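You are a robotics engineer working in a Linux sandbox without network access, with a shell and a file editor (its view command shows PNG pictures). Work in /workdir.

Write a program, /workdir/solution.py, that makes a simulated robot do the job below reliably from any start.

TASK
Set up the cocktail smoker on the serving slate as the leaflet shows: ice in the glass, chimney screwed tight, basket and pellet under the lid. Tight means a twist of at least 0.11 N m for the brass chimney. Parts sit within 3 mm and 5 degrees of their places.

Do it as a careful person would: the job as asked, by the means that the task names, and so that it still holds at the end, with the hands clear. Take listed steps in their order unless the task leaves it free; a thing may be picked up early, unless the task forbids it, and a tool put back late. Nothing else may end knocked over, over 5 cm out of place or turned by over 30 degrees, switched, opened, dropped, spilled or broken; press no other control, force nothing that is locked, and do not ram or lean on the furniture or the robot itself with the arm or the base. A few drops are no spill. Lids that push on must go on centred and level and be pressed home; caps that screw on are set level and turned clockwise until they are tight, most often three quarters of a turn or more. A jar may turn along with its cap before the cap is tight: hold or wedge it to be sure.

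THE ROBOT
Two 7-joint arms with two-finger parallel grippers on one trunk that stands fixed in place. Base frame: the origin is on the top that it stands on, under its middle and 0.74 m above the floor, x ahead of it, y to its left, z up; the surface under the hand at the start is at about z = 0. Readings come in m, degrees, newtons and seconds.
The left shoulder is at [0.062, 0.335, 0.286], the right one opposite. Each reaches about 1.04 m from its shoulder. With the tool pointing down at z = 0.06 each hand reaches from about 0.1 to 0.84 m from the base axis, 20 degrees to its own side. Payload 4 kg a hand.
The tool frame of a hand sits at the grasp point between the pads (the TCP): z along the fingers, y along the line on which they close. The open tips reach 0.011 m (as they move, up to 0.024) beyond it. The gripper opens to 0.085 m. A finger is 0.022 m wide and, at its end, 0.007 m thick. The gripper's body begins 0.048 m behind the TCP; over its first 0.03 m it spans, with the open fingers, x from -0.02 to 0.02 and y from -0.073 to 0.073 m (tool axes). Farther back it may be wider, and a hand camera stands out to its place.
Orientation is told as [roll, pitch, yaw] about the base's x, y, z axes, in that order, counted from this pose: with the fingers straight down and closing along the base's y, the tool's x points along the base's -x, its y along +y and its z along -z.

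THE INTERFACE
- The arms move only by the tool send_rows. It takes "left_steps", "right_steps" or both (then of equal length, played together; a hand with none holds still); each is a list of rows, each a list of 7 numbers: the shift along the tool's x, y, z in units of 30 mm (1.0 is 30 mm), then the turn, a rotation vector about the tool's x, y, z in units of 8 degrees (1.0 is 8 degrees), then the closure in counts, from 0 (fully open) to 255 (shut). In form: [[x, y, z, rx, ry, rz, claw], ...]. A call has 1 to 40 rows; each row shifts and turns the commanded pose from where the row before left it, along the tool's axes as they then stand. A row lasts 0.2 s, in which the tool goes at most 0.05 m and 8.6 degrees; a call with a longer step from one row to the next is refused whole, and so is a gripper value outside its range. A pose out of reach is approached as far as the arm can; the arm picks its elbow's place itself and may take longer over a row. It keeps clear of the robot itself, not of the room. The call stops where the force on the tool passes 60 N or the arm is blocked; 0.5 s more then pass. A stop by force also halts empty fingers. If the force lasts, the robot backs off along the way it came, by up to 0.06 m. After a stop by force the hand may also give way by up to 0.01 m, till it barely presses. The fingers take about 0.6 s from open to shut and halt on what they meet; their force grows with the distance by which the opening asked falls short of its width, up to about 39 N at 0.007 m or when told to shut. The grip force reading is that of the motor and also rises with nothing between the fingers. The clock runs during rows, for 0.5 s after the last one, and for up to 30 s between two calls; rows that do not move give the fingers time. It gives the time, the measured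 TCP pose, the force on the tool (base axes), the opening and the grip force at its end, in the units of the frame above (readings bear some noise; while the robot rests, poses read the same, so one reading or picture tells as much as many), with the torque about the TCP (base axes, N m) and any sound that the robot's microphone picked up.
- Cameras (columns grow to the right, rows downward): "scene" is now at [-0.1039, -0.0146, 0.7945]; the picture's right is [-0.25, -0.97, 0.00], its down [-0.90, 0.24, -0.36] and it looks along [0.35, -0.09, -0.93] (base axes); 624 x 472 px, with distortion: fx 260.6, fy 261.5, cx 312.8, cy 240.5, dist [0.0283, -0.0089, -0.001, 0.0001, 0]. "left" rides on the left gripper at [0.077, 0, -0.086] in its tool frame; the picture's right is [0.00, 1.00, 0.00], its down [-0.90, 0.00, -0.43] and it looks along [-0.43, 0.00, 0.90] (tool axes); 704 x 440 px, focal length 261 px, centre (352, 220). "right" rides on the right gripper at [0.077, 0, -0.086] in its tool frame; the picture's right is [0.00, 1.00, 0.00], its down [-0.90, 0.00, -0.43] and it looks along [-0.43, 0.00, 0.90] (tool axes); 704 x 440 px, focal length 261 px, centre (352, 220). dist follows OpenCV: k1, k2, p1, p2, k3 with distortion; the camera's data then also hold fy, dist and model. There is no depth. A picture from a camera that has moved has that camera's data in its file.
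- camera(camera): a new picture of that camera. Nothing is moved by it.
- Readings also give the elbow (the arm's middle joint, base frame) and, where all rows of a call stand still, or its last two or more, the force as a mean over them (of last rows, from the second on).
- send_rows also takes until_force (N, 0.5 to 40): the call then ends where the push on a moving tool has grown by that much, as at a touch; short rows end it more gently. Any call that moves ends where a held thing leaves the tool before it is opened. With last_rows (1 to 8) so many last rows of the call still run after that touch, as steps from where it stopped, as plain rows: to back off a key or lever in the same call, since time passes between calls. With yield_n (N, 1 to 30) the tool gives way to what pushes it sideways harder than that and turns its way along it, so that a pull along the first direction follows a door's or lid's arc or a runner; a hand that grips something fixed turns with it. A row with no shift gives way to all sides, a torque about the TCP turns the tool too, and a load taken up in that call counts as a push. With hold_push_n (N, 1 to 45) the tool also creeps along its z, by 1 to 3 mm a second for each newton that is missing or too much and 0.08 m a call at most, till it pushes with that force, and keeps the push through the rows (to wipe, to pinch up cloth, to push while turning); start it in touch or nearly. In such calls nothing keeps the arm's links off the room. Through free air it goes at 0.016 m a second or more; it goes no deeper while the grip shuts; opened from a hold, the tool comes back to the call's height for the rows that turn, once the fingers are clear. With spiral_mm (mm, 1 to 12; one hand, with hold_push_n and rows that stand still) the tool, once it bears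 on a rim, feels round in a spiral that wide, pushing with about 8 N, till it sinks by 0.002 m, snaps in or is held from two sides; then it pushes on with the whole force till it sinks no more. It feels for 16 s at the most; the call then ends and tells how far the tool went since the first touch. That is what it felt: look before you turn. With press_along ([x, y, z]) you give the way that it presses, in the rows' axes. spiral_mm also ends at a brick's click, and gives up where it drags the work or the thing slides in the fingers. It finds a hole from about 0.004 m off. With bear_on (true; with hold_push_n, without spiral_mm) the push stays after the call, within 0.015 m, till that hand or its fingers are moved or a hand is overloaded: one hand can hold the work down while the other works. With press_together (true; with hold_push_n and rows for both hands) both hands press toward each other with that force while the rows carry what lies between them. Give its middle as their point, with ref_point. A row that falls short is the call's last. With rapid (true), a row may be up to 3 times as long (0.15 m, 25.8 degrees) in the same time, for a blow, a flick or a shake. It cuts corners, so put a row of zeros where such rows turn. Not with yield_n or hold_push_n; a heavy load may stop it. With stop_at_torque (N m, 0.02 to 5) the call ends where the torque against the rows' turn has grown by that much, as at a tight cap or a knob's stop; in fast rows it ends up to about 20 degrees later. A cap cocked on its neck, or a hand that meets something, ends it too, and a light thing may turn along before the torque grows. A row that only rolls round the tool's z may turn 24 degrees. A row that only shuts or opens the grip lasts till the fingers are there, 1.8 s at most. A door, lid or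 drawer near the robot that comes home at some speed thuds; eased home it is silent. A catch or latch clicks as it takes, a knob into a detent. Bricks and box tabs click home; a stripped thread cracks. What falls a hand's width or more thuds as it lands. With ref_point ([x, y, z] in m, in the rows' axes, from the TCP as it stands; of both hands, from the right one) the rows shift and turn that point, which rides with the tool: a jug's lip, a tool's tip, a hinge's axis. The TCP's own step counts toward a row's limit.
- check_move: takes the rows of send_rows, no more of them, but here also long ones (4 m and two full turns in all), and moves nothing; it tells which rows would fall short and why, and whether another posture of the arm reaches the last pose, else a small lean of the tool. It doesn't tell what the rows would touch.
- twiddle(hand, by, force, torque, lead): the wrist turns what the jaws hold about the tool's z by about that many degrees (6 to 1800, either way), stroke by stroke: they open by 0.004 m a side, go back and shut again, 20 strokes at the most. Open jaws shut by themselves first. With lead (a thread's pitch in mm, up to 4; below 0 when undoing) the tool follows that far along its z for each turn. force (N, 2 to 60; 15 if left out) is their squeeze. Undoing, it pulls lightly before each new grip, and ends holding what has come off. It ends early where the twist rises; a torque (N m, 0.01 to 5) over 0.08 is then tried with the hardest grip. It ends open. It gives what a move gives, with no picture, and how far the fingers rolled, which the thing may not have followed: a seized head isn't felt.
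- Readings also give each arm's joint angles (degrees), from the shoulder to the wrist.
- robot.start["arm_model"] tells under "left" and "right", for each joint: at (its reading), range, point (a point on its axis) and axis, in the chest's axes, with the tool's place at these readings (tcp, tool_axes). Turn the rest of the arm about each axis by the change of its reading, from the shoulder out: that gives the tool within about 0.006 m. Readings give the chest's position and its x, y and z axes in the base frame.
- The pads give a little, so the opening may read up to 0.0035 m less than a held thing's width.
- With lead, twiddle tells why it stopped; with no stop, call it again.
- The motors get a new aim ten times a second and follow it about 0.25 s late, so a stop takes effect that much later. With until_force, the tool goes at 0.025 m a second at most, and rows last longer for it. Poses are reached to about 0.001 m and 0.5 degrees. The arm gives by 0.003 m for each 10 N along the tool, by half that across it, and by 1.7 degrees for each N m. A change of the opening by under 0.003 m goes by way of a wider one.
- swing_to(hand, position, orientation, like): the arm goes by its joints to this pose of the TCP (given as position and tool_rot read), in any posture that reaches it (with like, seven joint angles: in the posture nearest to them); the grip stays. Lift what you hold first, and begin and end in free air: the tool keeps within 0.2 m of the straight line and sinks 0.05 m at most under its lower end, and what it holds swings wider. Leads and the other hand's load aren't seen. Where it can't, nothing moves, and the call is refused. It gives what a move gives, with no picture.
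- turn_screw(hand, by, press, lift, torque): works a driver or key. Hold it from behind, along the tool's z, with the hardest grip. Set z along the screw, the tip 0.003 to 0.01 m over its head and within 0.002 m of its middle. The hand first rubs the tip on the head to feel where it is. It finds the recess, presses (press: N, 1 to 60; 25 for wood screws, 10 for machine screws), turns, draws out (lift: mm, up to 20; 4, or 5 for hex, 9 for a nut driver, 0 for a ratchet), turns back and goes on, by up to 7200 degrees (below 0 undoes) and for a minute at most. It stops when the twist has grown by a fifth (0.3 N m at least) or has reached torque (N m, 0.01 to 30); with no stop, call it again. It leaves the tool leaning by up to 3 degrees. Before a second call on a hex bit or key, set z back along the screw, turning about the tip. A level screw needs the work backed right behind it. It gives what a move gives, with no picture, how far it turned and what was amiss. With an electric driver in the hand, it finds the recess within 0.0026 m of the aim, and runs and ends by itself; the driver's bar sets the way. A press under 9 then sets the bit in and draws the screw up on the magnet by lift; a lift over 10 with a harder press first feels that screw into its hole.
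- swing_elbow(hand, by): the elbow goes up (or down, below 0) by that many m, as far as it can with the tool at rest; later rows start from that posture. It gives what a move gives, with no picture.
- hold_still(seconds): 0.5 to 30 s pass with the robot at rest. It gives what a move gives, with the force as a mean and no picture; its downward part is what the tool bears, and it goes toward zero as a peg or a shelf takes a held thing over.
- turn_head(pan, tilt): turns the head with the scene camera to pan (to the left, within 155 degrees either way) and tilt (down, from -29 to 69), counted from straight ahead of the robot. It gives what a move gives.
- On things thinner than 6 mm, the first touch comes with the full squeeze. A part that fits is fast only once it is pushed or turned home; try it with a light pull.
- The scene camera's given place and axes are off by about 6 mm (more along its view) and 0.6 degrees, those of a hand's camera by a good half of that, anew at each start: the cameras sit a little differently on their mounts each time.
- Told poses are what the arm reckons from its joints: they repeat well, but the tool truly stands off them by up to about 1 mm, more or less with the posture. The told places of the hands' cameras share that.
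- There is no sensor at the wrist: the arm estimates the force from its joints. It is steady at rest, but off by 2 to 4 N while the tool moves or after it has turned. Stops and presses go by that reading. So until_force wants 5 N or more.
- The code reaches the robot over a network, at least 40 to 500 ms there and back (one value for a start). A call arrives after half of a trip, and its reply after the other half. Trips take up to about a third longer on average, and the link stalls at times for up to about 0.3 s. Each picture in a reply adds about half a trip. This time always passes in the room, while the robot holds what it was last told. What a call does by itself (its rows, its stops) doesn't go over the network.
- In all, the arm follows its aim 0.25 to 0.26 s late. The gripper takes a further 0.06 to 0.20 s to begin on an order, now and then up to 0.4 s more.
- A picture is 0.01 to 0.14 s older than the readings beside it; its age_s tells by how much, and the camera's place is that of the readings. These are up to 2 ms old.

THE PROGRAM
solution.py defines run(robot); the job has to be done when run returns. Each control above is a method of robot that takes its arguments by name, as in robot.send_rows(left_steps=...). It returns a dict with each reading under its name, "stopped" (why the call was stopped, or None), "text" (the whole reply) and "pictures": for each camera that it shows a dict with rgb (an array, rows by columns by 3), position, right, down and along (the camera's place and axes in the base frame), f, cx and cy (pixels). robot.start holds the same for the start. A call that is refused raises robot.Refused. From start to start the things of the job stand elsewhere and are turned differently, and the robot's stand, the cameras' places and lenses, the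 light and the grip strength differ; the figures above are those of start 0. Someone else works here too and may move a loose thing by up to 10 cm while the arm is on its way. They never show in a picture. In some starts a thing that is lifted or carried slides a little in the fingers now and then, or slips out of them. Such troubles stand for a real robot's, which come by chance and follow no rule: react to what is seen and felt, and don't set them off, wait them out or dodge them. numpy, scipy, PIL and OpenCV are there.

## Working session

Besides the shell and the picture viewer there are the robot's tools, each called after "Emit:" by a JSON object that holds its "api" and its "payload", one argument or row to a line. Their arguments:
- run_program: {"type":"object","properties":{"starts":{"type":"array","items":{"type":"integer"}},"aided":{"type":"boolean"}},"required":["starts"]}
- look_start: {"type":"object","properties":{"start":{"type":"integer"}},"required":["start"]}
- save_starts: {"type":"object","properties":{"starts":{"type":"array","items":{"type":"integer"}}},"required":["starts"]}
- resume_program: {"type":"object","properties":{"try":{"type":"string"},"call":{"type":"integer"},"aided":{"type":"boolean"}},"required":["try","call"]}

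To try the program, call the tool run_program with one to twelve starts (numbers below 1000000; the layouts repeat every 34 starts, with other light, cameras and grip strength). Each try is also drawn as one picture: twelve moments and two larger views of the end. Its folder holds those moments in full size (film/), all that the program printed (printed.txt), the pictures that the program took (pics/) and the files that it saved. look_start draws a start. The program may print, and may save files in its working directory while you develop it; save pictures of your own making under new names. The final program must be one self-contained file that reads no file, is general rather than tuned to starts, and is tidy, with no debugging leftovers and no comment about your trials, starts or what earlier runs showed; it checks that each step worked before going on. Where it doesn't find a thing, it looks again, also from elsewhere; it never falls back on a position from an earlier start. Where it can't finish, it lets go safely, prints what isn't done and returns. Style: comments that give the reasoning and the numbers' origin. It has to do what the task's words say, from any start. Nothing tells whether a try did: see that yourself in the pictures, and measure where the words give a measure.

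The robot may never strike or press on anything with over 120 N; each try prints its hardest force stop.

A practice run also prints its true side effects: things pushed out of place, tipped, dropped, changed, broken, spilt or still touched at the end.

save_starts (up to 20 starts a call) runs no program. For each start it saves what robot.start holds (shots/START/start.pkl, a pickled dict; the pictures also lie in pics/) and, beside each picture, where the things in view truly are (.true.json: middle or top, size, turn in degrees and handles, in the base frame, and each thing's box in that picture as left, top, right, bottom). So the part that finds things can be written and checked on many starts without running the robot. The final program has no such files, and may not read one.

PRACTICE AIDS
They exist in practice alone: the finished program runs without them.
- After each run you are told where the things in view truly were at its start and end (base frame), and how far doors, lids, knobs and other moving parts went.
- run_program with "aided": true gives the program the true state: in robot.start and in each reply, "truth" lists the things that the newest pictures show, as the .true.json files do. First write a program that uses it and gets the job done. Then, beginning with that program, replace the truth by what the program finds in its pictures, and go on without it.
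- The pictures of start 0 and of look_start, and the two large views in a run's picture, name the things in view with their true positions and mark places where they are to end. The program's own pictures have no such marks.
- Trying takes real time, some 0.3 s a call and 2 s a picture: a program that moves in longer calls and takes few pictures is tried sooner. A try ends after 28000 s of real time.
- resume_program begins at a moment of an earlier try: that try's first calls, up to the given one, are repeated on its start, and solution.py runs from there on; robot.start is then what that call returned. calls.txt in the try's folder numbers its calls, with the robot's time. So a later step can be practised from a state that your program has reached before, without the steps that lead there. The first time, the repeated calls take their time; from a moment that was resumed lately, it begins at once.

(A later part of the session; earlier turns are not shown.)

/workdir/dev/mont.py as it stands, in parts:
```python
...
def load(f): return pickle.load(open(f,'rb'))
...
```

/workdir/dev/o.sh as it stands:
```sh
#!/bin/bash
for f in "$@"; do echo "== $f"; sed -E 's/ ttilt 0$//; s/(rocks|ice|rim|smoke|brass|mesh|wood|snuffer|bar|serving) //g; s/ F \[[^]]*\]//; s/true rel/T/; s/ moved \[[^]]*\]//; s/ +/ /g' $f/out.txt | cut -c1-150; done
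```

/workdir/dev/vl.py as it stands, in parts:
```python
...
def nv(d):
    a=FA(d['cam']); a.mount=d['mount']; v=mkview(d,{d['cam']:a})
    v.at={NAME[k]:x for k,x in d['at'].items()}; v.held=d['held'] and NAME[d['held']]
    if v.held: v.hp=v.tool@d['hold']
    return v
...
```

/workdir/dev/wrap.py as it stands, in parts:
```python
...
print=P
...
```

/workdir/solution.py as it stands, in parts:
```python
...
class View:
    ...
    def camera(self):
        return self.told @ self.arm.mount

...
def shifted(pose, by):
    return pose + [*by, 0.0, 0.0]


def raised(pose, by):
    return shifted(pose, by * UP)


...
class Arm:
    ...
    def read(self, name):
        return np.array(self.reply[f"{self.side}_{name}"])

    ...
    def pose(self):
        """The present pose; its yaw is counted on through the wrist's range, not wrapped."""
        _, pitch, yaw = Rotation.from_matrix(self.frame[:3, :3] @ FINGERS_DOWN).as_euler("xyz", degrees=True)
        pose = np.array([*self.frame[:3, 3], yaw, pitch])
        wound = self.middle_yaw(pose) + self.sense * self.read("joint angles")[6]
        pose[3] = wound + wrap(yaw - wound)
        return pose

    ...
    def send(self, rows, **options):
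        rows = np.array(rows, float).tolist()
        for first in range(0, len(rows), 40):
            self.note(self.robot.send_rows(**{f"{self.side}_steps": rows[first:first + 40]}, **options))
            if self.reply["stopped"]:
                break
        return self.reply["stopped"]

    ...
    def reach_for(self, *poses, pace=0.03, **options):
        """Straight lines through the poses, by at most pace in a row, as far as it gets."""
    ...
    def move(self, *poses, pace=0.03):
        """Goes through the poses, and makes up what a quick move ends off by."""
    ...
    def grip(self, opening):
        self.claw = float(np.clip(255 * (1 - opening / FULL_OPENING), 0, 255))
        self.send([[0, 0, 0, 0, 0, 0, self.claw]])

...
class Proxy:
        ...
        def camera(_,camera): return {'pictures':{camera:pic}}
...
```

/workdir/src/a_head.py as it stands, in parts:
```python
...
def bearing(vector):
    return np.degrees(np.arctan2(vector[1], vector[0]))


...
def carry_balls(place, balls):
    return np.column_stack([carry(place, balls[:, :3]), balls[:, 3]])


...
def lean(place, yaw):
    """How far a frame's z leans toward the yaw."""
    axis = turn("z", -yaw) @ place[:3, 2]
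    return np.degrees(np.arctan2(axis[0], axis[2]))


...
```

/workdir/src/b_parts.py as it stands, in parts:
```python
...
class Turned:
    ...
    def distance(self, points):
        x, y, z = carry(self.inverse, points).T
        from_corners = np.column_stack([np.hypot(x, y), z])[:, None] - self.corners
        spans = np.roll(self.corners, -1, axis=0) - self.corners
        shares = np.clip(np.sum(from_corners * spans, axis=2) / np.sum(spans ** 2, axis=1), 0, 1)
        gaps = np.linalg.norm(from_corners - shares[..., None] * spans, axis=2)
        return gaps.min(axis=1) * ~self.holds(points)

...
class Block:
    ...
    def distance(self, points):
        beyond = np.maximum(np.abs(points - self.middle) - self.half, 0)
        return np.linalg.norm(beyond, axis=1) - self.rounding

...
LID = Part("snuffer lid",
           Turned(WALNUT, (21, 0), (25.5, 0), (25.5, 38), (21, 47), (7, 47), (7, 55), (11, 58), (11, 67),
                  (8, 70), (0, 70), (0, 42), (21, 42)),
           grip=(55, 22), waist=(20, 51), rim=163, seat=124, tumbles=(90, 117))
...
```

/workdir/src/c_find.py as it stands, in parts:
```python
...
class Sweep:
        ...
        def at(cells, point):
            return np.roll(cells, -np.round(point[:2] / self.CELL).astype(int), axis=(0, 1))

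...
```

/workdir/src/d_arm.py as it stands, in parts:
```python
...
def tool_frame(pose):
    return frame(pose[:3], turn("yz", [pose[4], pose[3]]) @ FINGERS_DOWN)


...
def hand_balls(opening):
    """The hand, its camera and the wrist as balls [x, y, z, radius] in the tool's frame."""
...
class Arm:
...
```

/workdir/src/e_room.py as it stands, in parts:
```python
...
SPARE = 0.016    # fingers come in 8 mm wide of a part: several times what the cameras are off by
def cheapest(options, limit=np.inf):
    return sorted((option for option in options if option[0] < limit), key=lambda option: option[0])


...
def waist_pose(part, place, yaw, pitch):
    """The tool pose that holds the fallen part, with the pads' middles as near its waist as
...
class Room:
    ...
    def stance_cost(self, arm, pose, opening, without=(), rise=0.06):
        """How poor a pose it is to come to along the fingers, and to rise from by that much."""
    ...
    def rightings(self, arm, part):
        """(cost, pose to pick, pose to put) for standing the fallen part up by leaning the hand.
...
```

Emit:
{"api": "run_program", "payload": {
  "starts": [2,13,5,18],
  "aided": true
}}

```text
start 2: the program ran to its end; ended at 1315 s after 719 calls; force stops 0; side effects: none; picture: runs/022_start2/film.png
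truly, at the start (base frame, m): serving slate middle [0.352, -0.153, 0.009], turned -83.0 degrees; rocks glass middle [0.257, 0.14, 0.042], turned -81.0 degrees; ice block middle [0.221, 0.014, 0.018], turned 107.0 degrees; rim seal middle [0.182, -0.332, 0.006], turned -10.0 degrees; smoke top middle [0.158, -0.131, 0.018], turned 77.0 degrees; mesh basket middle [0.163, -0.006, 0.012], turned -69.0 degrees; wood pellet middle [0.465, -0.04, 0.016], turned -160.0 degrees; snuffer lid middle [0.472, -0.186, 0.035], turned 20.0 degrees; bar torch middle [0.387, -0.299, 0.054], turned 143.0 degrees; brass chimney middle [0.351, -0.406, 0.014], turned 131.0 degrees; smoker leaflet middle [0.629, -0.125, 0.133], turned -90.0 degrees; ice dish middle [0.38, 0.055, 0.005], turned -90.0 degrees; thumb nut middle [0.39, 0.165, 0.01], turned -90.0 degrees; button plate middle [0.475, 0.23, 0.014], turned -90.0 degrees; plate rest middle [0.475, 0.23, 0.006], turned -90.0 degrees; thumb nut middle [0.335, 0.165, 0.01], turned -90.0 degrees
truly, at the end (base frame, m): serving slate middle [0.352, -0.152, 0.009], turned -83.0 degrees; rocks glass middle [0.348, -0.123, 0.05], turned -114.0 degrees; smoke top middle [0.348, -0.121, 0.106], turned 64.0 degrees; mesh basket middle [0.349, -0.121, 0.14], turned -87.0 degrees; wood pellet middle [0.349, -0.12, 0.147], turned 78.0 degrees; snuffer lid middle [0.347, -0.122, 0.159], turned -103.0 degrees; bar torch middle [0.369, -0.208, 0.062], turned 7.0 degrees
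rim seal: the rim seal is not where it was; looking again
brass chimney: the left hand stopped 6 mm short; looking again
The smoker is set up.
cpu 66 pics 114

start 13: the program ran to its end; ended at 1037 s after 644 calls; force stops 0; side effects: none; picture: runs/022_start13/film.png
truly, at the start (base frame, m): serving slate middle [0.353, -0.119, 0.009], turned -91.0 degrees; rocks glass middle [0.114, 0.046, 0.042], turned 25.0 degrees; ice block middle [0.541, 0.123, 0.018], turned -171.0 degrees; rim seal middle [0.274, 0.061, 0.006], turned -152.0 degrees; smoke top middle [0.475, -0.005, 0.018], turned -90.0 degrees; mesh basket middle [0.431, -0.348, 0.012], turned -54.0 degrees; wood pellet middle [0.488, -0.29, 0.016], turned -147.0 degrees; snuffer lid middle [0.368, -0.28, 0.035], turned 22.0 degrees; bar torch middle [0.128, -0.066, 0.054], turned -165.0 degrees; brass chimney middle [0.159, -0.141, 0.014], turned 157.0 degrees; smoker leaflet middle [0.629, -0.125, 0.133], turned -90.0 degrees; ice dish middle [0.38, 0.055, 0.005], turned -90.0 degrees; button plate middle [0.475, 0.23, 0.014], turned -90.0 degrees; thumb nut middle [0.39, 0.165, 0.01], turned -90.0 degrees; plate rest middle [0.475, 0.23, 0.006], turned -90.0 degrees; thumb nut middle [0.335, 0.165, 0.01], turned -90.0 degrees
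truly, at the end (base frame, m): serving slate middle [0.354, -0.119, 0.009], turned -91.0 degrees; rocks glass middle [0.356, -0.092, 0.05], turned -2.0 degrees; smoke top middle [0.355, -0.09, 0.106], turned 3.0 degrees; mesh basket middle [0.356, -0.09, 0.14], turned -10.0 degrees; wood pellet middle [0.356, -0.09, 0.147], turned 60.0 degrees; snuffer lid middle [0.356, -0.09, 0.159], turned 52.0 degrees; bar torch middle [0.36, -0.178, 0.062], turned -1.0 degrees
The smoker is set up.
cpu 48 pics 89

start 5: the program ran to its end; ended at 1309 s after 814 calls; force stops 0; side effects: none; picture: runs/022_start5/film.png
truly, at the start (base frame, m): serving slate middle [0.275, -0.145, 0.009], turned 83.0 degrees; rocks glass middle [0.118, 0.064, 0.042], turned -109.0 degrees; ice block middle [0.417, 0.083, 0.018], turned -62.0 degrees; rim seal middle [0.032, -0.217, 0.006], turned -30.0 degrees; smoke top middle [0.425, -0.005, 0.018], turned -90.0 degrees; mesh basket middle [0.377, -0.119, 0.012], turned 79.0 degrees; wood pellet middle [0.407, -0.201, 0.016], turned 8.0 degrees; snuffer lid middle [0.161, -0.113, 0.035], turned 91.0 degrees; bar torch middle [0.37, -0.419, 0.054], turned -136.0 degrees; brass chimney middle [0.145, -0.204, 0.014], turned 0.0 degrees; smoker leaflet middle [0.579, -0.125, 0.133], turned -90.0 degrees; ice dish middle [0.33, 0.055, 0.005], turned -90.0 degrees; button plate middle [0.425, 0.23, 0.014], turned -90.0 degrees; plate rest middle [0.425, 0.23, 0.006], turned -90.0 degrees; thumb nut middle [0.34, 0.165, 0.01], turned -90.0 degrees; thumb nut middle [0.285, 0.165, 0.01], turned -90.0 degrees
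truly, at the end (base frame, m): serving slate middle [0.275, -0.145, 0.009], turned 83.0 degrees; rocks glass middle [0.273, -0.174, 0.05], turned -152.0 degrees; smoke top middle [0.273, -0.172, 0.106], turned -30.0 degrees; snuffer lid middle [0.273, -0.172, 0.159], turned 116.0 degrees; bar torch middle [0.274, -0.088, 0.062], turned 173.0 degrees
rim seal: the rim seal does not go in; looking again
The smoker is set up.
cpu 62 pics 106

start 18: the program ran to its end; ended at 2051 s after 1071 calls; force stops 0; side effects: none; picture: runs/022_start18/film.png
truly, at the start (base frame, m): serving slate middle [0.404, -0.315, 0.009], turned 72.0 degrees; rocks glass middle [0.196, -0.012, 0.042], turned -79.0 degrees; ice block middle [0.202, 0.091, 0.018], turned -134.0 degrees; rim seal middle [0.26, -0.109, 0.006], turned -99.0 degrees; smoke top middle [0.436, -0.112, 0.018], turned -74.0 degrees; mesh basket middle [0.214, -0.318, 0.012], turned -65.0 degrees; wood pellet middle [0.291, -0.248, 0.016], turned -114.0 degrees; snuffer lid middle [0.162, -0.112, 0.035], turned 148.0 degrees; bar torch middle [0.342, -0.12, 0.054], turned 75.0 degrees; brass chimney middle [0.176, -0.252, 0.014], turned -146.0 degrees; ice dish middle [0.38, 0.005, 0.005], turned -90.0 degrees; thumb nut middle [0.39, 0.115, 0.01], turned -90.0 degrees; thumb nut middle [0.335, 0.115, 0.01], turned -90.0 degrees; yellow button middle [0.273, 0.153, 0.007], turned -90.0 degrees; button plate middle [0.475, 0.18, 0.014], turned -90.0 degrees; plate rest middle [0.475, 0.18, 0.006], turned -90.0 degrees
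truly, at the end (base frame, m): serving slate middle [0.405, -0.315, 0.009], turned 72.0 degrees; rocks glass middle [0.397, -0.34, 0.05], turned -173.0 degrees; smoke top middle [0.397, -0.338, 0.106], turned 178.0 degrees; mesh basket middle [0.397, -0.338, 0.14], turned -20.0 degrees; wood pellet middle [0.398, -0.338, 0.147], turned -141.0 degrees; snuffer lid middle [0.18, -0.192, 0.026], turned 134.0 degrees; bar torch middle [0.342, -0.12, 0.054], turned 75.0 degrees; brass chimney middle [0.397, -0.338, 0.128], turned -178.0 degrees
snuffer lid: neither hand can get at the snuffer lid; looking again
snuffer lid: neither hand can get at the snuffer lid; looking again
snuffer lid: neither hand can get at the snuffer lid; looking again
snuffer lid: neither hand can get at the snuffer lid; looking again
snuffer lid: neither hand can get at the snuffer lid; looking again
Not done: snuffer lid, bar torch
cpu 248 pics 224
```

```bash
cd /workdir; for s in 2 13 5 18; do echo == $s; grep stroke runs/022_start$s/out.txt | awk '{printf "%s:%s,%s=%s@%d t%s | ", $2,$3,$4,$5,$9,$7}'; echo; done; for s in 2 5 18; do dev/o.sh runs/022_start$s | grep -v "stroke\|twists" > /tmp/o$s; done; grep -B6 -A6 "6 mm short" /tmp/o2; echo; sed -n '/seen seal/,/DONE seal/p' /tmp/o5; echo; sed -n '/DONE pellet/,$p' /tmp/o18 | head -24
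```

```text
== 2
90:-0.14,0.02=-0.15@73 t99, | 180:0.07,0.01=0.05@-107 t99, | 180:0.08,0.01=0.08@74 t98, | 180:-0.07,-0.09=0.03@-107 t98, | 180:-0.11,-0.17=0.07@73 t98, | 180:0.05,0.05=0.04@-106 t97, | 60:0.12,-0.03=0.13@-167 t97, | 12:0.22,0.11=0.08@-178 t97, | 12:0.15,-0.02=0.12@172 t97, | 12:0.33,-0.03=0.4@171 t88, | 12:0.39,0.14=0.34@163 t87, | 12:0.59,0.15=0.52@163 t77, | 12:0.49,0.03=0.48@163 t69, | 12:0.17,0.03=0.19@163 t64, | 
== 13
90:-0.01,0.0=-0.01@119 t11, | 180:-0.13,-0.21=-0.01@-60 t11, | 180:-0.1,-0.12=0.04@124 t11, | 180:-0.08,-0.14=0.01@-50 t10, | 180:-0.21,-0.22=-0.02@130 t10, | 180:-0.19,-0.05=-0.03@-49 t9, | 60:0.08,0.02=0.09@-109 t9, | 12:0.03,-0.05=0.06@-121 t9, | 12:0.07,-0.12=0.07@-129 t9, | 12:0.08,-0.08=0.01@-142 t9, | 12:0.09,-0.1=0.15@-149 t8, | 12:0.06,-0.07=0.08@-152 t7, | 12:0.13,-0.07=0.22@-152 t5, | 12:0.19,0.01=0.29@-152 t3, | 
== 5
90:0.07,0.17=-0.06@139 t-13, | 180:0.34,0.03=0.24@-40 t-14, | 180:0.23,0.18=0.09@141 t-14, | 180:0.18,0.24=0.0@-38 t-15, | 180:0.1,0.15=-0.04@142 t-15, | 180:0.18,0.21=-0.04@-38 t-15, | 60:-0.04,0.08=-0.16@-97 t-15, | 12:0.19,0.05=0.02@-109 t-15, | 12:0.32,0.11=0.27@-116 t-16, | 12:0.34,0.07=0.32@-125 t-16, | 12:0.36,0.12=0.16@-132 t-19, | 12:0.5,0.15=0.38@-132 t-23, | 12:0.32,0.01=0.2@-132 t-27, | 12:0.46,0.14=0.36@-132 t-30, | 
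== 18
90:-0.02,-0.08=0.05@-86 t-136, | 180:-0.01,-0.05=0.03@94 t-136, | 180:-0.22,-0.12=-0.03@-85 t-137, | 180:-0.06,-0.09=0.0@90 t-137, | 180:0.13,0.07=0.04@-89 t-138, | 180:-0.16,-0.17=0.02@91 t-138, | 60:0.14,0.15=0.02@31 t-138, | 12:0.2,0.05=0.13@20 t-139, | 12:0.05,0.0=0.13@11 t-139, | 12:0.22,-0.09=0.3@3 t-140, | 12:0.11,-0.29=0.27@4 t-150, | 12:0.23,-0.09=0.38@3 t-158, | 12:0.25,-0.09=0.35@4 t-163, | 12:-0.03,-0.2=0.14@4 t-167, | 12:0.2,-0.13=0.33@3 t-179, | 12:0.26,-0.05=0.3@4 t178, | 
 plan left [104. 0.] [127. 0.] cost 0.0
 take top v56 q0.55 err[1.1 -1.2 -0.3]
 put_in seal v59 q0.61 err[1.1 -0.4 0.6]
 down [0.5 -0.3 -0.3] T[1.0 0.0] z0.0
 seen top l v60 1 q0.62 [349.6 -125.7 87.5] tilt 0.5 err[0.6 -0.7 -0.5]
DONE top off [0.5 -0.2 -0.5] T[1.0 0.0] z0.0 t 655.4 #329
chimney: the left hand stopped 6 mm short; looking again
 seen chimney r v72 1 q0.48 [352.4 -405.5 -0.1] tilt 0.5 err[1.4 0.5 -0.1]
 plan right [95. 0.] [217. 0.] cost 0.2
 take chimney v74 q0.45 err[1.5 0.6 0.1]
 SLID v76 q0.48 [0.0 -0.0 -3.7] [ 0.1 0.3 -0.7] err[0.7 0.4 0.8] ttilt 1
 put_in top v77 q0.69 err[1.2 0.9 0.0]
 down [0.2 0.4 0.7] T[0.0 0.0] z5.0

 seen seal r v31 1 q0.65 [30.5 -217.2 0.1] tilt 0.2 err[-1.5 -0.2 0.1]
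 plan left [240. -10.] [113. -10.] cost 1.1
 take seal v33 q0.73 err[-0.4 1.8 0.2]
 put_in glass v36 q0.66 err[-0.1 0.7 1.9]
 down [-0.5 0.4 4.6] T[0.0 0.0] z0.0
 SLID v37 q0.37 [0.0 0.0 -1.8] [-1. -0.6 1.4] err[-0.3 1.6 3.0] ttilt 7
 put_in glass v37 q0.66 err[-0.2 0.6 1.8]
 down [-0.3 -0.7 4.5] T[0.0 -2.0] z0.0
 down [-0.3 0.5 5.6] T[1.0 -1.0] z1.0
 down [0.5 0.6 3.3] T[0.0 -1.0] z0.0
 down [-0.1 -0.6 5.4] T[1.0 -1.0] z1.0
 down [-0.6 0.0 6.0] T[-1.0 -2.0] z2.0
 down [0.5 -0.6 3.5] T[0.0 -1.0] z0.0
 down [0.1 -0.3 4.1] T[1.0 -2.0] z0.0
 down [-0.4 -0.6 5.6] T[2.0 -2.0] z2.0
 down [-0.5 -0.7 8.0] T[-2.0 -2.0] z4.0
 down [0.5 -0.2 5.3] T[2.0 1.0] z6.0
 down [0.1 -0.1 5.5] T[-1.0 -2.0] z7.0
 down [0.0 -0.5 4.7] T[-1.0 1.0] z4.0
 down [0.3 0.3 5.5] T[1.0 -2.0] z7.0
seal: the seal does not go in; looking again
 chart seal q0.69 [30.0 -216.9 0.1] tilt 0 err[-2.0 0.1 0.1]
 seen seal r v47 1 q0.69 [30.8 -217.8 0.2] tilt 0.3 err[-1.2 -0.8 0.2]
 seen seal r v47 3 q0.70 [30.8 -217.7 0.7] tilt 0.2 err[-1.2 -0.7 0.7]
 plan left [240. -10.] [113. -10.] cost 1.1
 take seal v49 q0.74 err[0.2 1.6 0.2]
 put_in glass v52 q0.65 err[-0.3 0.8 1.9]
 down [1.0 -0.8 7.0] T[1.0 -1.0] z7.0
 put_in glass v53 q0.65 err[-0.4 0.8 1.8]
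 down [-0.6 -0.0 6.7] T[-1.0 0.0] z7.0
 down [1.0 0.4 7.4] T[2.0 0.0] z7.0
 down [-0.1 0.2 7.4] T[-1.0 0.0] z7.0
 down [-0.6 -0.4 0.5] T[0.0 0.0] z0.0
 seen seal l v54 1 q0.73 [271.8 -170.4 85.6] tilt 0.1 err[-0.2 1.6 0.6]
DONE seal off [0.1 -0.1 0.6] T[0.0 0.0] z0.0 t 639.6 #387

DONE pellet off [0.7 0.0 -0.2] T[1.0 0.0] z0.0 t 921.6 #543
 seen lid r v77 1 q0.56 [163.9 -112.0 -0.2] tilt 0.1 err[1.9 0.0 -0.2]
 plan right [249. -5.] [192. -5.] cost 0.3
 take lid v79 q0.53 err[1.9 -0.1 -0.4]
 #569 send_rows ['stopped in row 10 (right hand): the held thing left the tool; the commanded pose is now the measured']
lid: stopped in row 10 (right hand): the held thing left the tool; the commanded pose is now the measured one; looking again
 chart lid q0.48 [205.9 -167.9 25.4] tilt 90 err[25.9 24.1 27.4] ttilt 90
 seen lid l v90 1 q0.54 [204.8 -168.0 25.4] tilt 90.4 err[24.8 24.0 27.4] ttilt 90
 seen lid l v90 50 q0.53 [204.8 -168.0 25.2] tilt 90.2 err[24.8 24.0 27.2] ttilt 90
lid: neither hand can get at the lid; looking again
 chart lid q0.48 [206.1 -167.9 25.4] tilt 90 err[26.1 24.1 27.4] ttilt 90
 seen lid r v101 1 q0.53 [206.3 -167.8 25.4] tilt 90.0 err[26.3 24.2 27.4] ttilt 90
 seen lid r v101 50 q0.52 [206.3 -167.7 25.6] tilt 90.1 err[26.3 24.3 27.6] ttilt 90
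lid: neither hand can get at the lid; looking again
 chart lid q0.47 [205.7 -167.9 25.3] tilt 90 err[25.7 24.1 27.3] ttilt 90
 seen lid l v112 1 q0.53 [204.9 -167.8 25.3] tilt 90.3 err[24.9 24.2 27.3] ttilt 90
 seen lid l v112 50 q0.53 [204.9 -167.8 25.0] tilt 90.1 err[24.9 24.2 27.0] ttilt 90
lid: neither hand can get at the lid; looking again
 chart lid q0.49 [205.8 -168.0 25.4] tilt 90 err[25.8 24.0 27.4] ttilt 90
 seen lid r v123 1 q0.55 [206.6 -167.7 25.4] tilt 90.0 err[26.6 24.3 27.4] ttilt 90
 seen lid r v123 50 q0.55 [206.7 -167.7 25.6] tilt 90.2 err[26.7 24.3 27.6] ttilt 90
lid: neither hand can get at the lid; looking again
 chart lid q0.50 [205.8 -167.8 25.4] tilt 90 err[25.8 24.2 27.4] ttilt 90
 seen lid l v134 1 q0.52 [204.8 -167.9 25.4] tilt 90.5 err[24.8 24.1 27.4] ttilt 90
```

```bash
cd /workdir; export OMP_NUM_THREADS=1; cat > dev/t24.py <<'E'
from vl import *
L=load('runs/022_start5/log.pkl'); print([(i,L[i]['n']) for i in (36,37,52,53)])
L=load('runs/022_start18/log.pkl'); print([(i,L[i]['n']) for i in (80,81,89,90,91,92)])
class R: start={'left_grip_width':.085,'right_grip_width':.085,**{s+k:[0,0,0] for s in('left','right') for k in('_position','_tool_rot')}}
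room=Room(); room.at=nv(L[92]).at
print(room.at[LID])
for s in ('right','left'):
    a=Arm(R,s); t=time.time(); o=cheapest(room.rightings(a,LID)); print(len(o),time.time()-t,o[:2])
place=room.at[LID]; part=LID; width=.051
for yaw in bearing(place[:,2])+np.array([0,180]):
  for pitch in (-40,-25,50,65):
    pick=waist_pose(part,place,yaw,pitch); balls=carry_balls(tool_frame(pick),hand_balls(width+SPARE))
    print(pick,lean(place,yaw),np.min(part.distance(place,balls[:,:3])-balls[:,3]),[room.stance_cost(Arm(R,s),pick,width+SPARE,(part,)) for s in('right','left')])
E
python dev/t24.py
```

```text
[(36, 186), (37, 194), (52, 338), (53, 346)]
[(80, 566), (81, 577), (89, 597), (90, 603), (91, 607), (92, 615)]
[[ 0.    0.69 -0.73  0.2 ]
 [ 0.   -0.73 -0.69 -0.17]
 [-1.    0.   -0.    0.03]
 [ 0.    0.    0.    1.  ]]
0 0.0030829906463623047 []
294 0.47348737716674805 [(np.float64(130.99269493894565), array([  0.19,  -0.18,   0.03,  43.52, -25.18]), array([ 0.19, -0.25,  0.02, 90.  , 65.  ])), (np.float64(131.07186052015567), array([  0.19,  -0.18,   0.03,  43.52, -25.18]), array([  0.19,  -0.18,   0.02, 180.  ,  65.  ]))]
[   0.19   -0.18    0.03 -136.48  -40.  ] 90.18277128385908 0.007550879518664816 [np.float64(4.841974522395297), np.float64(5.090251506400719)]
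[   0.19   -0.18    0.03 -136.48  -25.  ] 90.18277128385908 0.007502282499217118 [np.float64(2.2001807066849635), np.float64(2.4936127730414306)]
[   0.18   -0.19    0.03 -136.48   50.  ] 90.18277128385908 0.0015589952132266036 [inf, np.float64(165.36960034962593)]
[   0.18   -0.19    0.03 -136.48   65.  ] 90.18277128385908 -0.0008653339670329427 [inf, inf]
[  0.19  -0.19   0.03  43.52 -40.  ] -90.18277128385908 0.003629239418863013 [inf, np.float64(168.40951858063656)]
[  0.19  -0.18   0.03  43.52 -25.  ] -90.18277128385908 0.007204124012959369 [inf, np.float64(125.94980811935666)]
[ 0.2  -0.18  0.03 43.52 50.  ] -90.18277128385908 0.00759834648832871 [inf, np.float64(19.33994282335224)]
[ 0.2  -0.18  0.03 43.52 65.  ] -90.18277128385908 0.007542285852674885 [inf, np.float64(37.58892656857918)]
```

```bash
cd /workdir; python - <<'E'
import pickle,glob
s=pickle.load(open(sorted(glob.glob('shots/*/start.pkl'))[0],'rb'))
m=s['arm_model']['right']; print([(j['range']) for j in (m['joints'] if 'joints' in m else m)])
E
cat > dev/e8.py <<'E'

def run(robot):
    a=Arm(robot,'left'); a.claw=255
    def say(t):
        T={t['name']:t for t in robot.camera(camera='left')['truth']}
        print(t,(a.pose[:3]*1000).round(1),a.read('force'),[(T[k]['centre'],T[k]['tilt']) for k in ('rim seal','rocks glass') if k in T],[l[:200] for l in a.reply['text'].split('\n') if not l.startswith(('left','right','chest','head','time'))])
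    say('start')
    a.send([[0,0,0,0,0,0,255]]*3,hold_push_n=6,spiral_mm=3); say('spiral')
    a.grip(.077); say('open'); a.move(raised(a.pose,.06))
    for k in range(3):
        p=raised(a.pose,.03*(k>0)); a.move(shifted(p,[.02,.01,0])); o=[]
        for j in range(4): a.reach_for(p,pace=.01); o.append(((a.pose-p)[:3]*1000).round(1).tolist())
        print('settle',o); o=[]
        for j in range(10):
            a.reach_for(raised(a.pose,-.003),pace=.002,**({'until_force':6} if k else {})); o.append(((a.pose-p)[:2]*1000).round(1).tolist())
        print('down',o)
E
cat src/{a_head,b_parts,c_sight,c_find,d_arm}.py dev/e8.py > solution.py
```

```text
Traceback (most recent call last):
  File "<stdin>", line 3, in <module>
TypeError: string indices must be integers, not 'str'
```

Emit:
{"api": "resume_program", "payload": {
  "try": "022_start5",
  "call": 343,
  "aided": true
}}

```text
start 5: the program ran to its end; ended at 645 s after 51 calls; force stops 0; side effects: none; picture: runs/023_start5/film.png
truly, at the start (base frame, m): serving slate middle [0.275, -0.145, 0.009], turned 83.0 degrees; rocks glass middle [0.118, 0.064, 0.042], turned -109.0 degrees; ice block middle [0.417, 0.083, 0.018], turned -62.0 degrees; rim seal middle [0.032, -0.217, 0.006], turned -30.0 degrees; smoke top middle [0.425, -0.005, 0.018], turned -90.0 degrees; mesh basket middle [0.377, -0.119, 0.012], turned 79.0 degrees; wood pellet middle [0.407, -0.201, 0.016], turned 8.0 degrees; snuffer lid middle [0.161, -0.113, 0.035], turned 91.0 degrees; bar torch middle [0.37, -0.419, 0.054], turned -136.0 degrees; brass chimney middle [0.145, -0.204, 0.014], turned 0.0 degrees; smoker leaflet middle [0.579, -0.125, 0.133], turned -90.0 degrees; ice dish middle [0.33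, 0.055, 0.005], turned -90.0 degrees; button plate middle [0.425, 0.23, 0.014], turned -90.0 degrees; plate rest middle [0.425, 0.23, 0.006], turned -90.0 degrees; thumb nut middle [0.34, 0.165, 0.01], turned -90.0 degrees; thumb nut middle [0.285, 0.165, 0.01], turned -90.0 degrees
truly, at the end (base frame, m): serving slate middle [0.275, -0.145, 0.009], turned 83.0 degrees; rocks glass middle [0.272, -0.172, 0.05], turned -147.0 degrees; ice block middle [0.271, -0.171, 0.04], turned 175.0 degrees; rim seal middle [0.272, -0.172, 0.091], turned -158.0 degrees; smoke top middle [0.425, -0.005, 0.018], turned -90.0 degrees; mesh basket middle [0.377, -0.119, 0.012], turned 79.0 degrees; wood pellet middle [0.407, -0.201, 0.016], turned 8.0 degrees; snuffer lid middle [0.161, -0.113, 0.035], turned 91.0 degrees; bar torch middle [0.37, -0.419, 0.054], turned -136.0 degrees; brass chimney middle [0.145, -0.204, 0.014], turned 0.0 degrees; ice dish middle [0.33, 0.055, 0.005], turned -90.0 degrees; smoker leaflet middle [0.579, -0.125, 0.133], turned -90.0 degrees; thumb nut middle [0.285, 0.165, 0.01], turned -90.0 degrees; thumb nut middle [0.34, 0.165, 0.01], turned -90.0 degrees; yellow button middle [0.223, 0.203, 0.007], turned -90.0 degrees; blue button middle [0.215, 0.249, 0.007], turned -90.0 degrees
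start [ 273.5 -174.6  114.9] [-0.7  1.   0.7] [([0.273, -0.173, 0.097], 0), ([0.272, -0.172, 0.05], 0)] ["stopped in row 5 (left hand): the force on the tool changed by as much as was asked; the commanded pose now lies on the row's line, as far along as the tool got"]
spiral [ 273.2 -173.5  108.2] [-0.3  0.4  0. ] [([0.272, -0.172, 0.091], 0), ([0.272, -0.172, 0.05], 0)] ['the left tool went since the first touch: [-0.0001, 0.001, -0.0066]', 'stopped in row 3 (left hand): it sank and bears again, or is held from two sides; the commanded pose is now the measured one']
open [ 273.1 -173.5  108.1] [-0.4  0.7 -1.3] [([0.272, -0.172, 0.091], 0), ([0.272, -0.172, 0.05], 0)] []
settle [[0.0, 0.6, -1.1], [0.5, -0.2, 0.3], [-0.5, 0.0, 0.0], [0.6, -0.5, 0.4]]
down [[0.3, 0.1], [0.2, 0.2], [0.8, 0.3], [0.4, 0.5], [-0.4, 0.1], [0.0, 0.4], [0.0, 0.4], [0.0, 0.8], [-0.3, 1.0], [-0.1, 0.9]]
settle [[0.5, 0.7, -0.3], [-0.7, -0.8, -0.2], [-0.3, 0.4, 0.0], [0.8, -0.3, -0.4]]
down [[0.7, 0.0], [0.8, -0.2], [0.7, -0.2], [0.3, 0.0], [0.4, 0.2], [0.4, 0.0], [0.1, 0.1], [0.2, -0.1], [0.8, 0.8], [0.2, 0.8]]
settle [[-0.3, 0.1, -0.3], [-0.2, 0.1, -0.1], [-0.1, 0.3, 0.0], [0.3, -0.5, -0.4]]
down [[0.3, -0.2], [0.3, -0.4], [0.4, -0.3], [0.0, -0.2], [0.2, 0.0], [0.2, -0.2], [0.2, -0.4], [0.3, -0.3], [0.2, -0.1], [0.1, -0.3]]
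```

```bash
cd /workdir; python - <<'E'
import pickle,glob
s=pickle.load(open(sorted(glob.glob('shots/*/start.pkl'))[0],'rb'))
m=s['arm_model']['right']; print(m['range'] if 'range' in m else m)
E
sed -i '/for k in range(3):/,$d' dev/e8.py; cat src/{a_head,b_parts,c_sight,c_find,d_arm}.py dev/e8.py > solution.py
```

```text
[[-175.0, 175.0], [-126.0, 126.0], [-175.0, 175.0], [2.0, 145.0], [-175.0, 175.0], [-117.0, 117.0], [-175.0, 175.0]]
```

Emit:
{"api": "resume_program", "payload": {
  "try": "022_start5",
  "call": 191,
  "aided": true
}}

```text
start 5: the program ran to its end; ended at 380 s after 6 calls; force stops 0; side effects: none; picture: runs/024_start5/film.png
truly, at the start (base frame, m): serving slate middle [0.275, -0.145, 0.009], turned 83.0 degrees; rocks glass middle [0.118, 0.064, 0.042], turned -109.0 degrees; ice block middle [0.417, 0.083, 0.018], turned -62.0 degrees; rim seal middle [0.032, -0.217, 0.006], turned -30.0 degrees; smoke top middle [0.425, -0.005, 0.018], turned -90.0 degrees; mesh basket middle [0.377, -0.119, 0.012], turned 79.0 degrees; wood pellet middle [0.407, -0.201, 0.016], turned 8.0 degrees; snuffer lid middle [0.161, -0.113, 0.035], turned 91.0 degrees; bar torch middle [0.37, -0.419, 0.054], turned -136.0 degrees; brass chimney middle [0.145, -0.204, 0.014], turned 0.0 degrees; smoker leaflet middle [0.579, -0.125, 0.133], turned -90.0 degrees; ice dish middle [0.33, 0.055, 0.005], turned -90.0 degrees; button plate middle [0.425, 0.23, 0.014], turned -90.0 degrees; plate rest middle [0.425, 0.23, 0.006], turned -90.0 degrees; thumb nut middle [0.34, 0.165, 0.01], turned -90.0 degrees; thumb nut middle [0.285, 0.165, 0.01], turned -90.0 degrees
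truly, at the end (base frame, m): serving slate middle [0.275, -0.145, 0.009], turned 83.0 degrees; rocks glass middle [0.272, -0.172, 0.05], turned -147.0 degrees; ice block middle [0.271, -0.172, 0.04], turned 175.0 degrees; rim seal middle [0.272, -0.172, 0.091], turned -157.0 degrees; smoke top middle [0.425, -0.005, 0.018], turned -90.0 degrees; mesh basket middle [0.377, -0.119, 0.012], turned 79.0 degrees; wood pellet middle [0.407, -0.201, 0.016], turned 8.0 degrees; snuffer lid middle [0.161, -0.113, 0.035], turned 91.0 degrees; bar torch middle [0.37, -0.419, 0.054], turned -136.0 degrees; brass chimney middle [0.145, -0.204, 0.014], turned 0.0 degrees; ice dish middle [0.33, 0.055, 0.005], turned -90.0 degrees; smoker leaflet middle [0.579, -0.125, 0.133], turned -90.0 degrees; thumb nut middle [0.285, 0.165, 0.01], turned -90.0 degrees; thumb nut middle [0.34, 0.165, 0.01], turned -90.0 degrees; yellow button middle [0.223, 0.203, 0.007], turned -90.0 degrees
start [ 272.9 -174.9  111.4] [0.  0.7 1. ] [([0.272, -0.172, 0.095], 7), ([0.272, -0.172, 0.05], 0)] ["stopped in row 6 (left hand): the force on the tool changed by as much as was asked; the commanded pose now lies on the row's line, as far along as the tool got"]
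spiral [ 273.3 -174.9  107.2] [1.8 2.  6.8] [([0.272, -0.172, 0.091], 0), ([0.272, -0.172, 0.05], 0)] ['the left tool went since the first touch: [0.0004, -0.0002, -0.004]']
open [ 273.4 -174.7  107.1] [ 0.4 -0.1  0.7] [([0.272, -0.172, 0.091], 0), ([0.272, -0.172, 0.05], 0)] []
```

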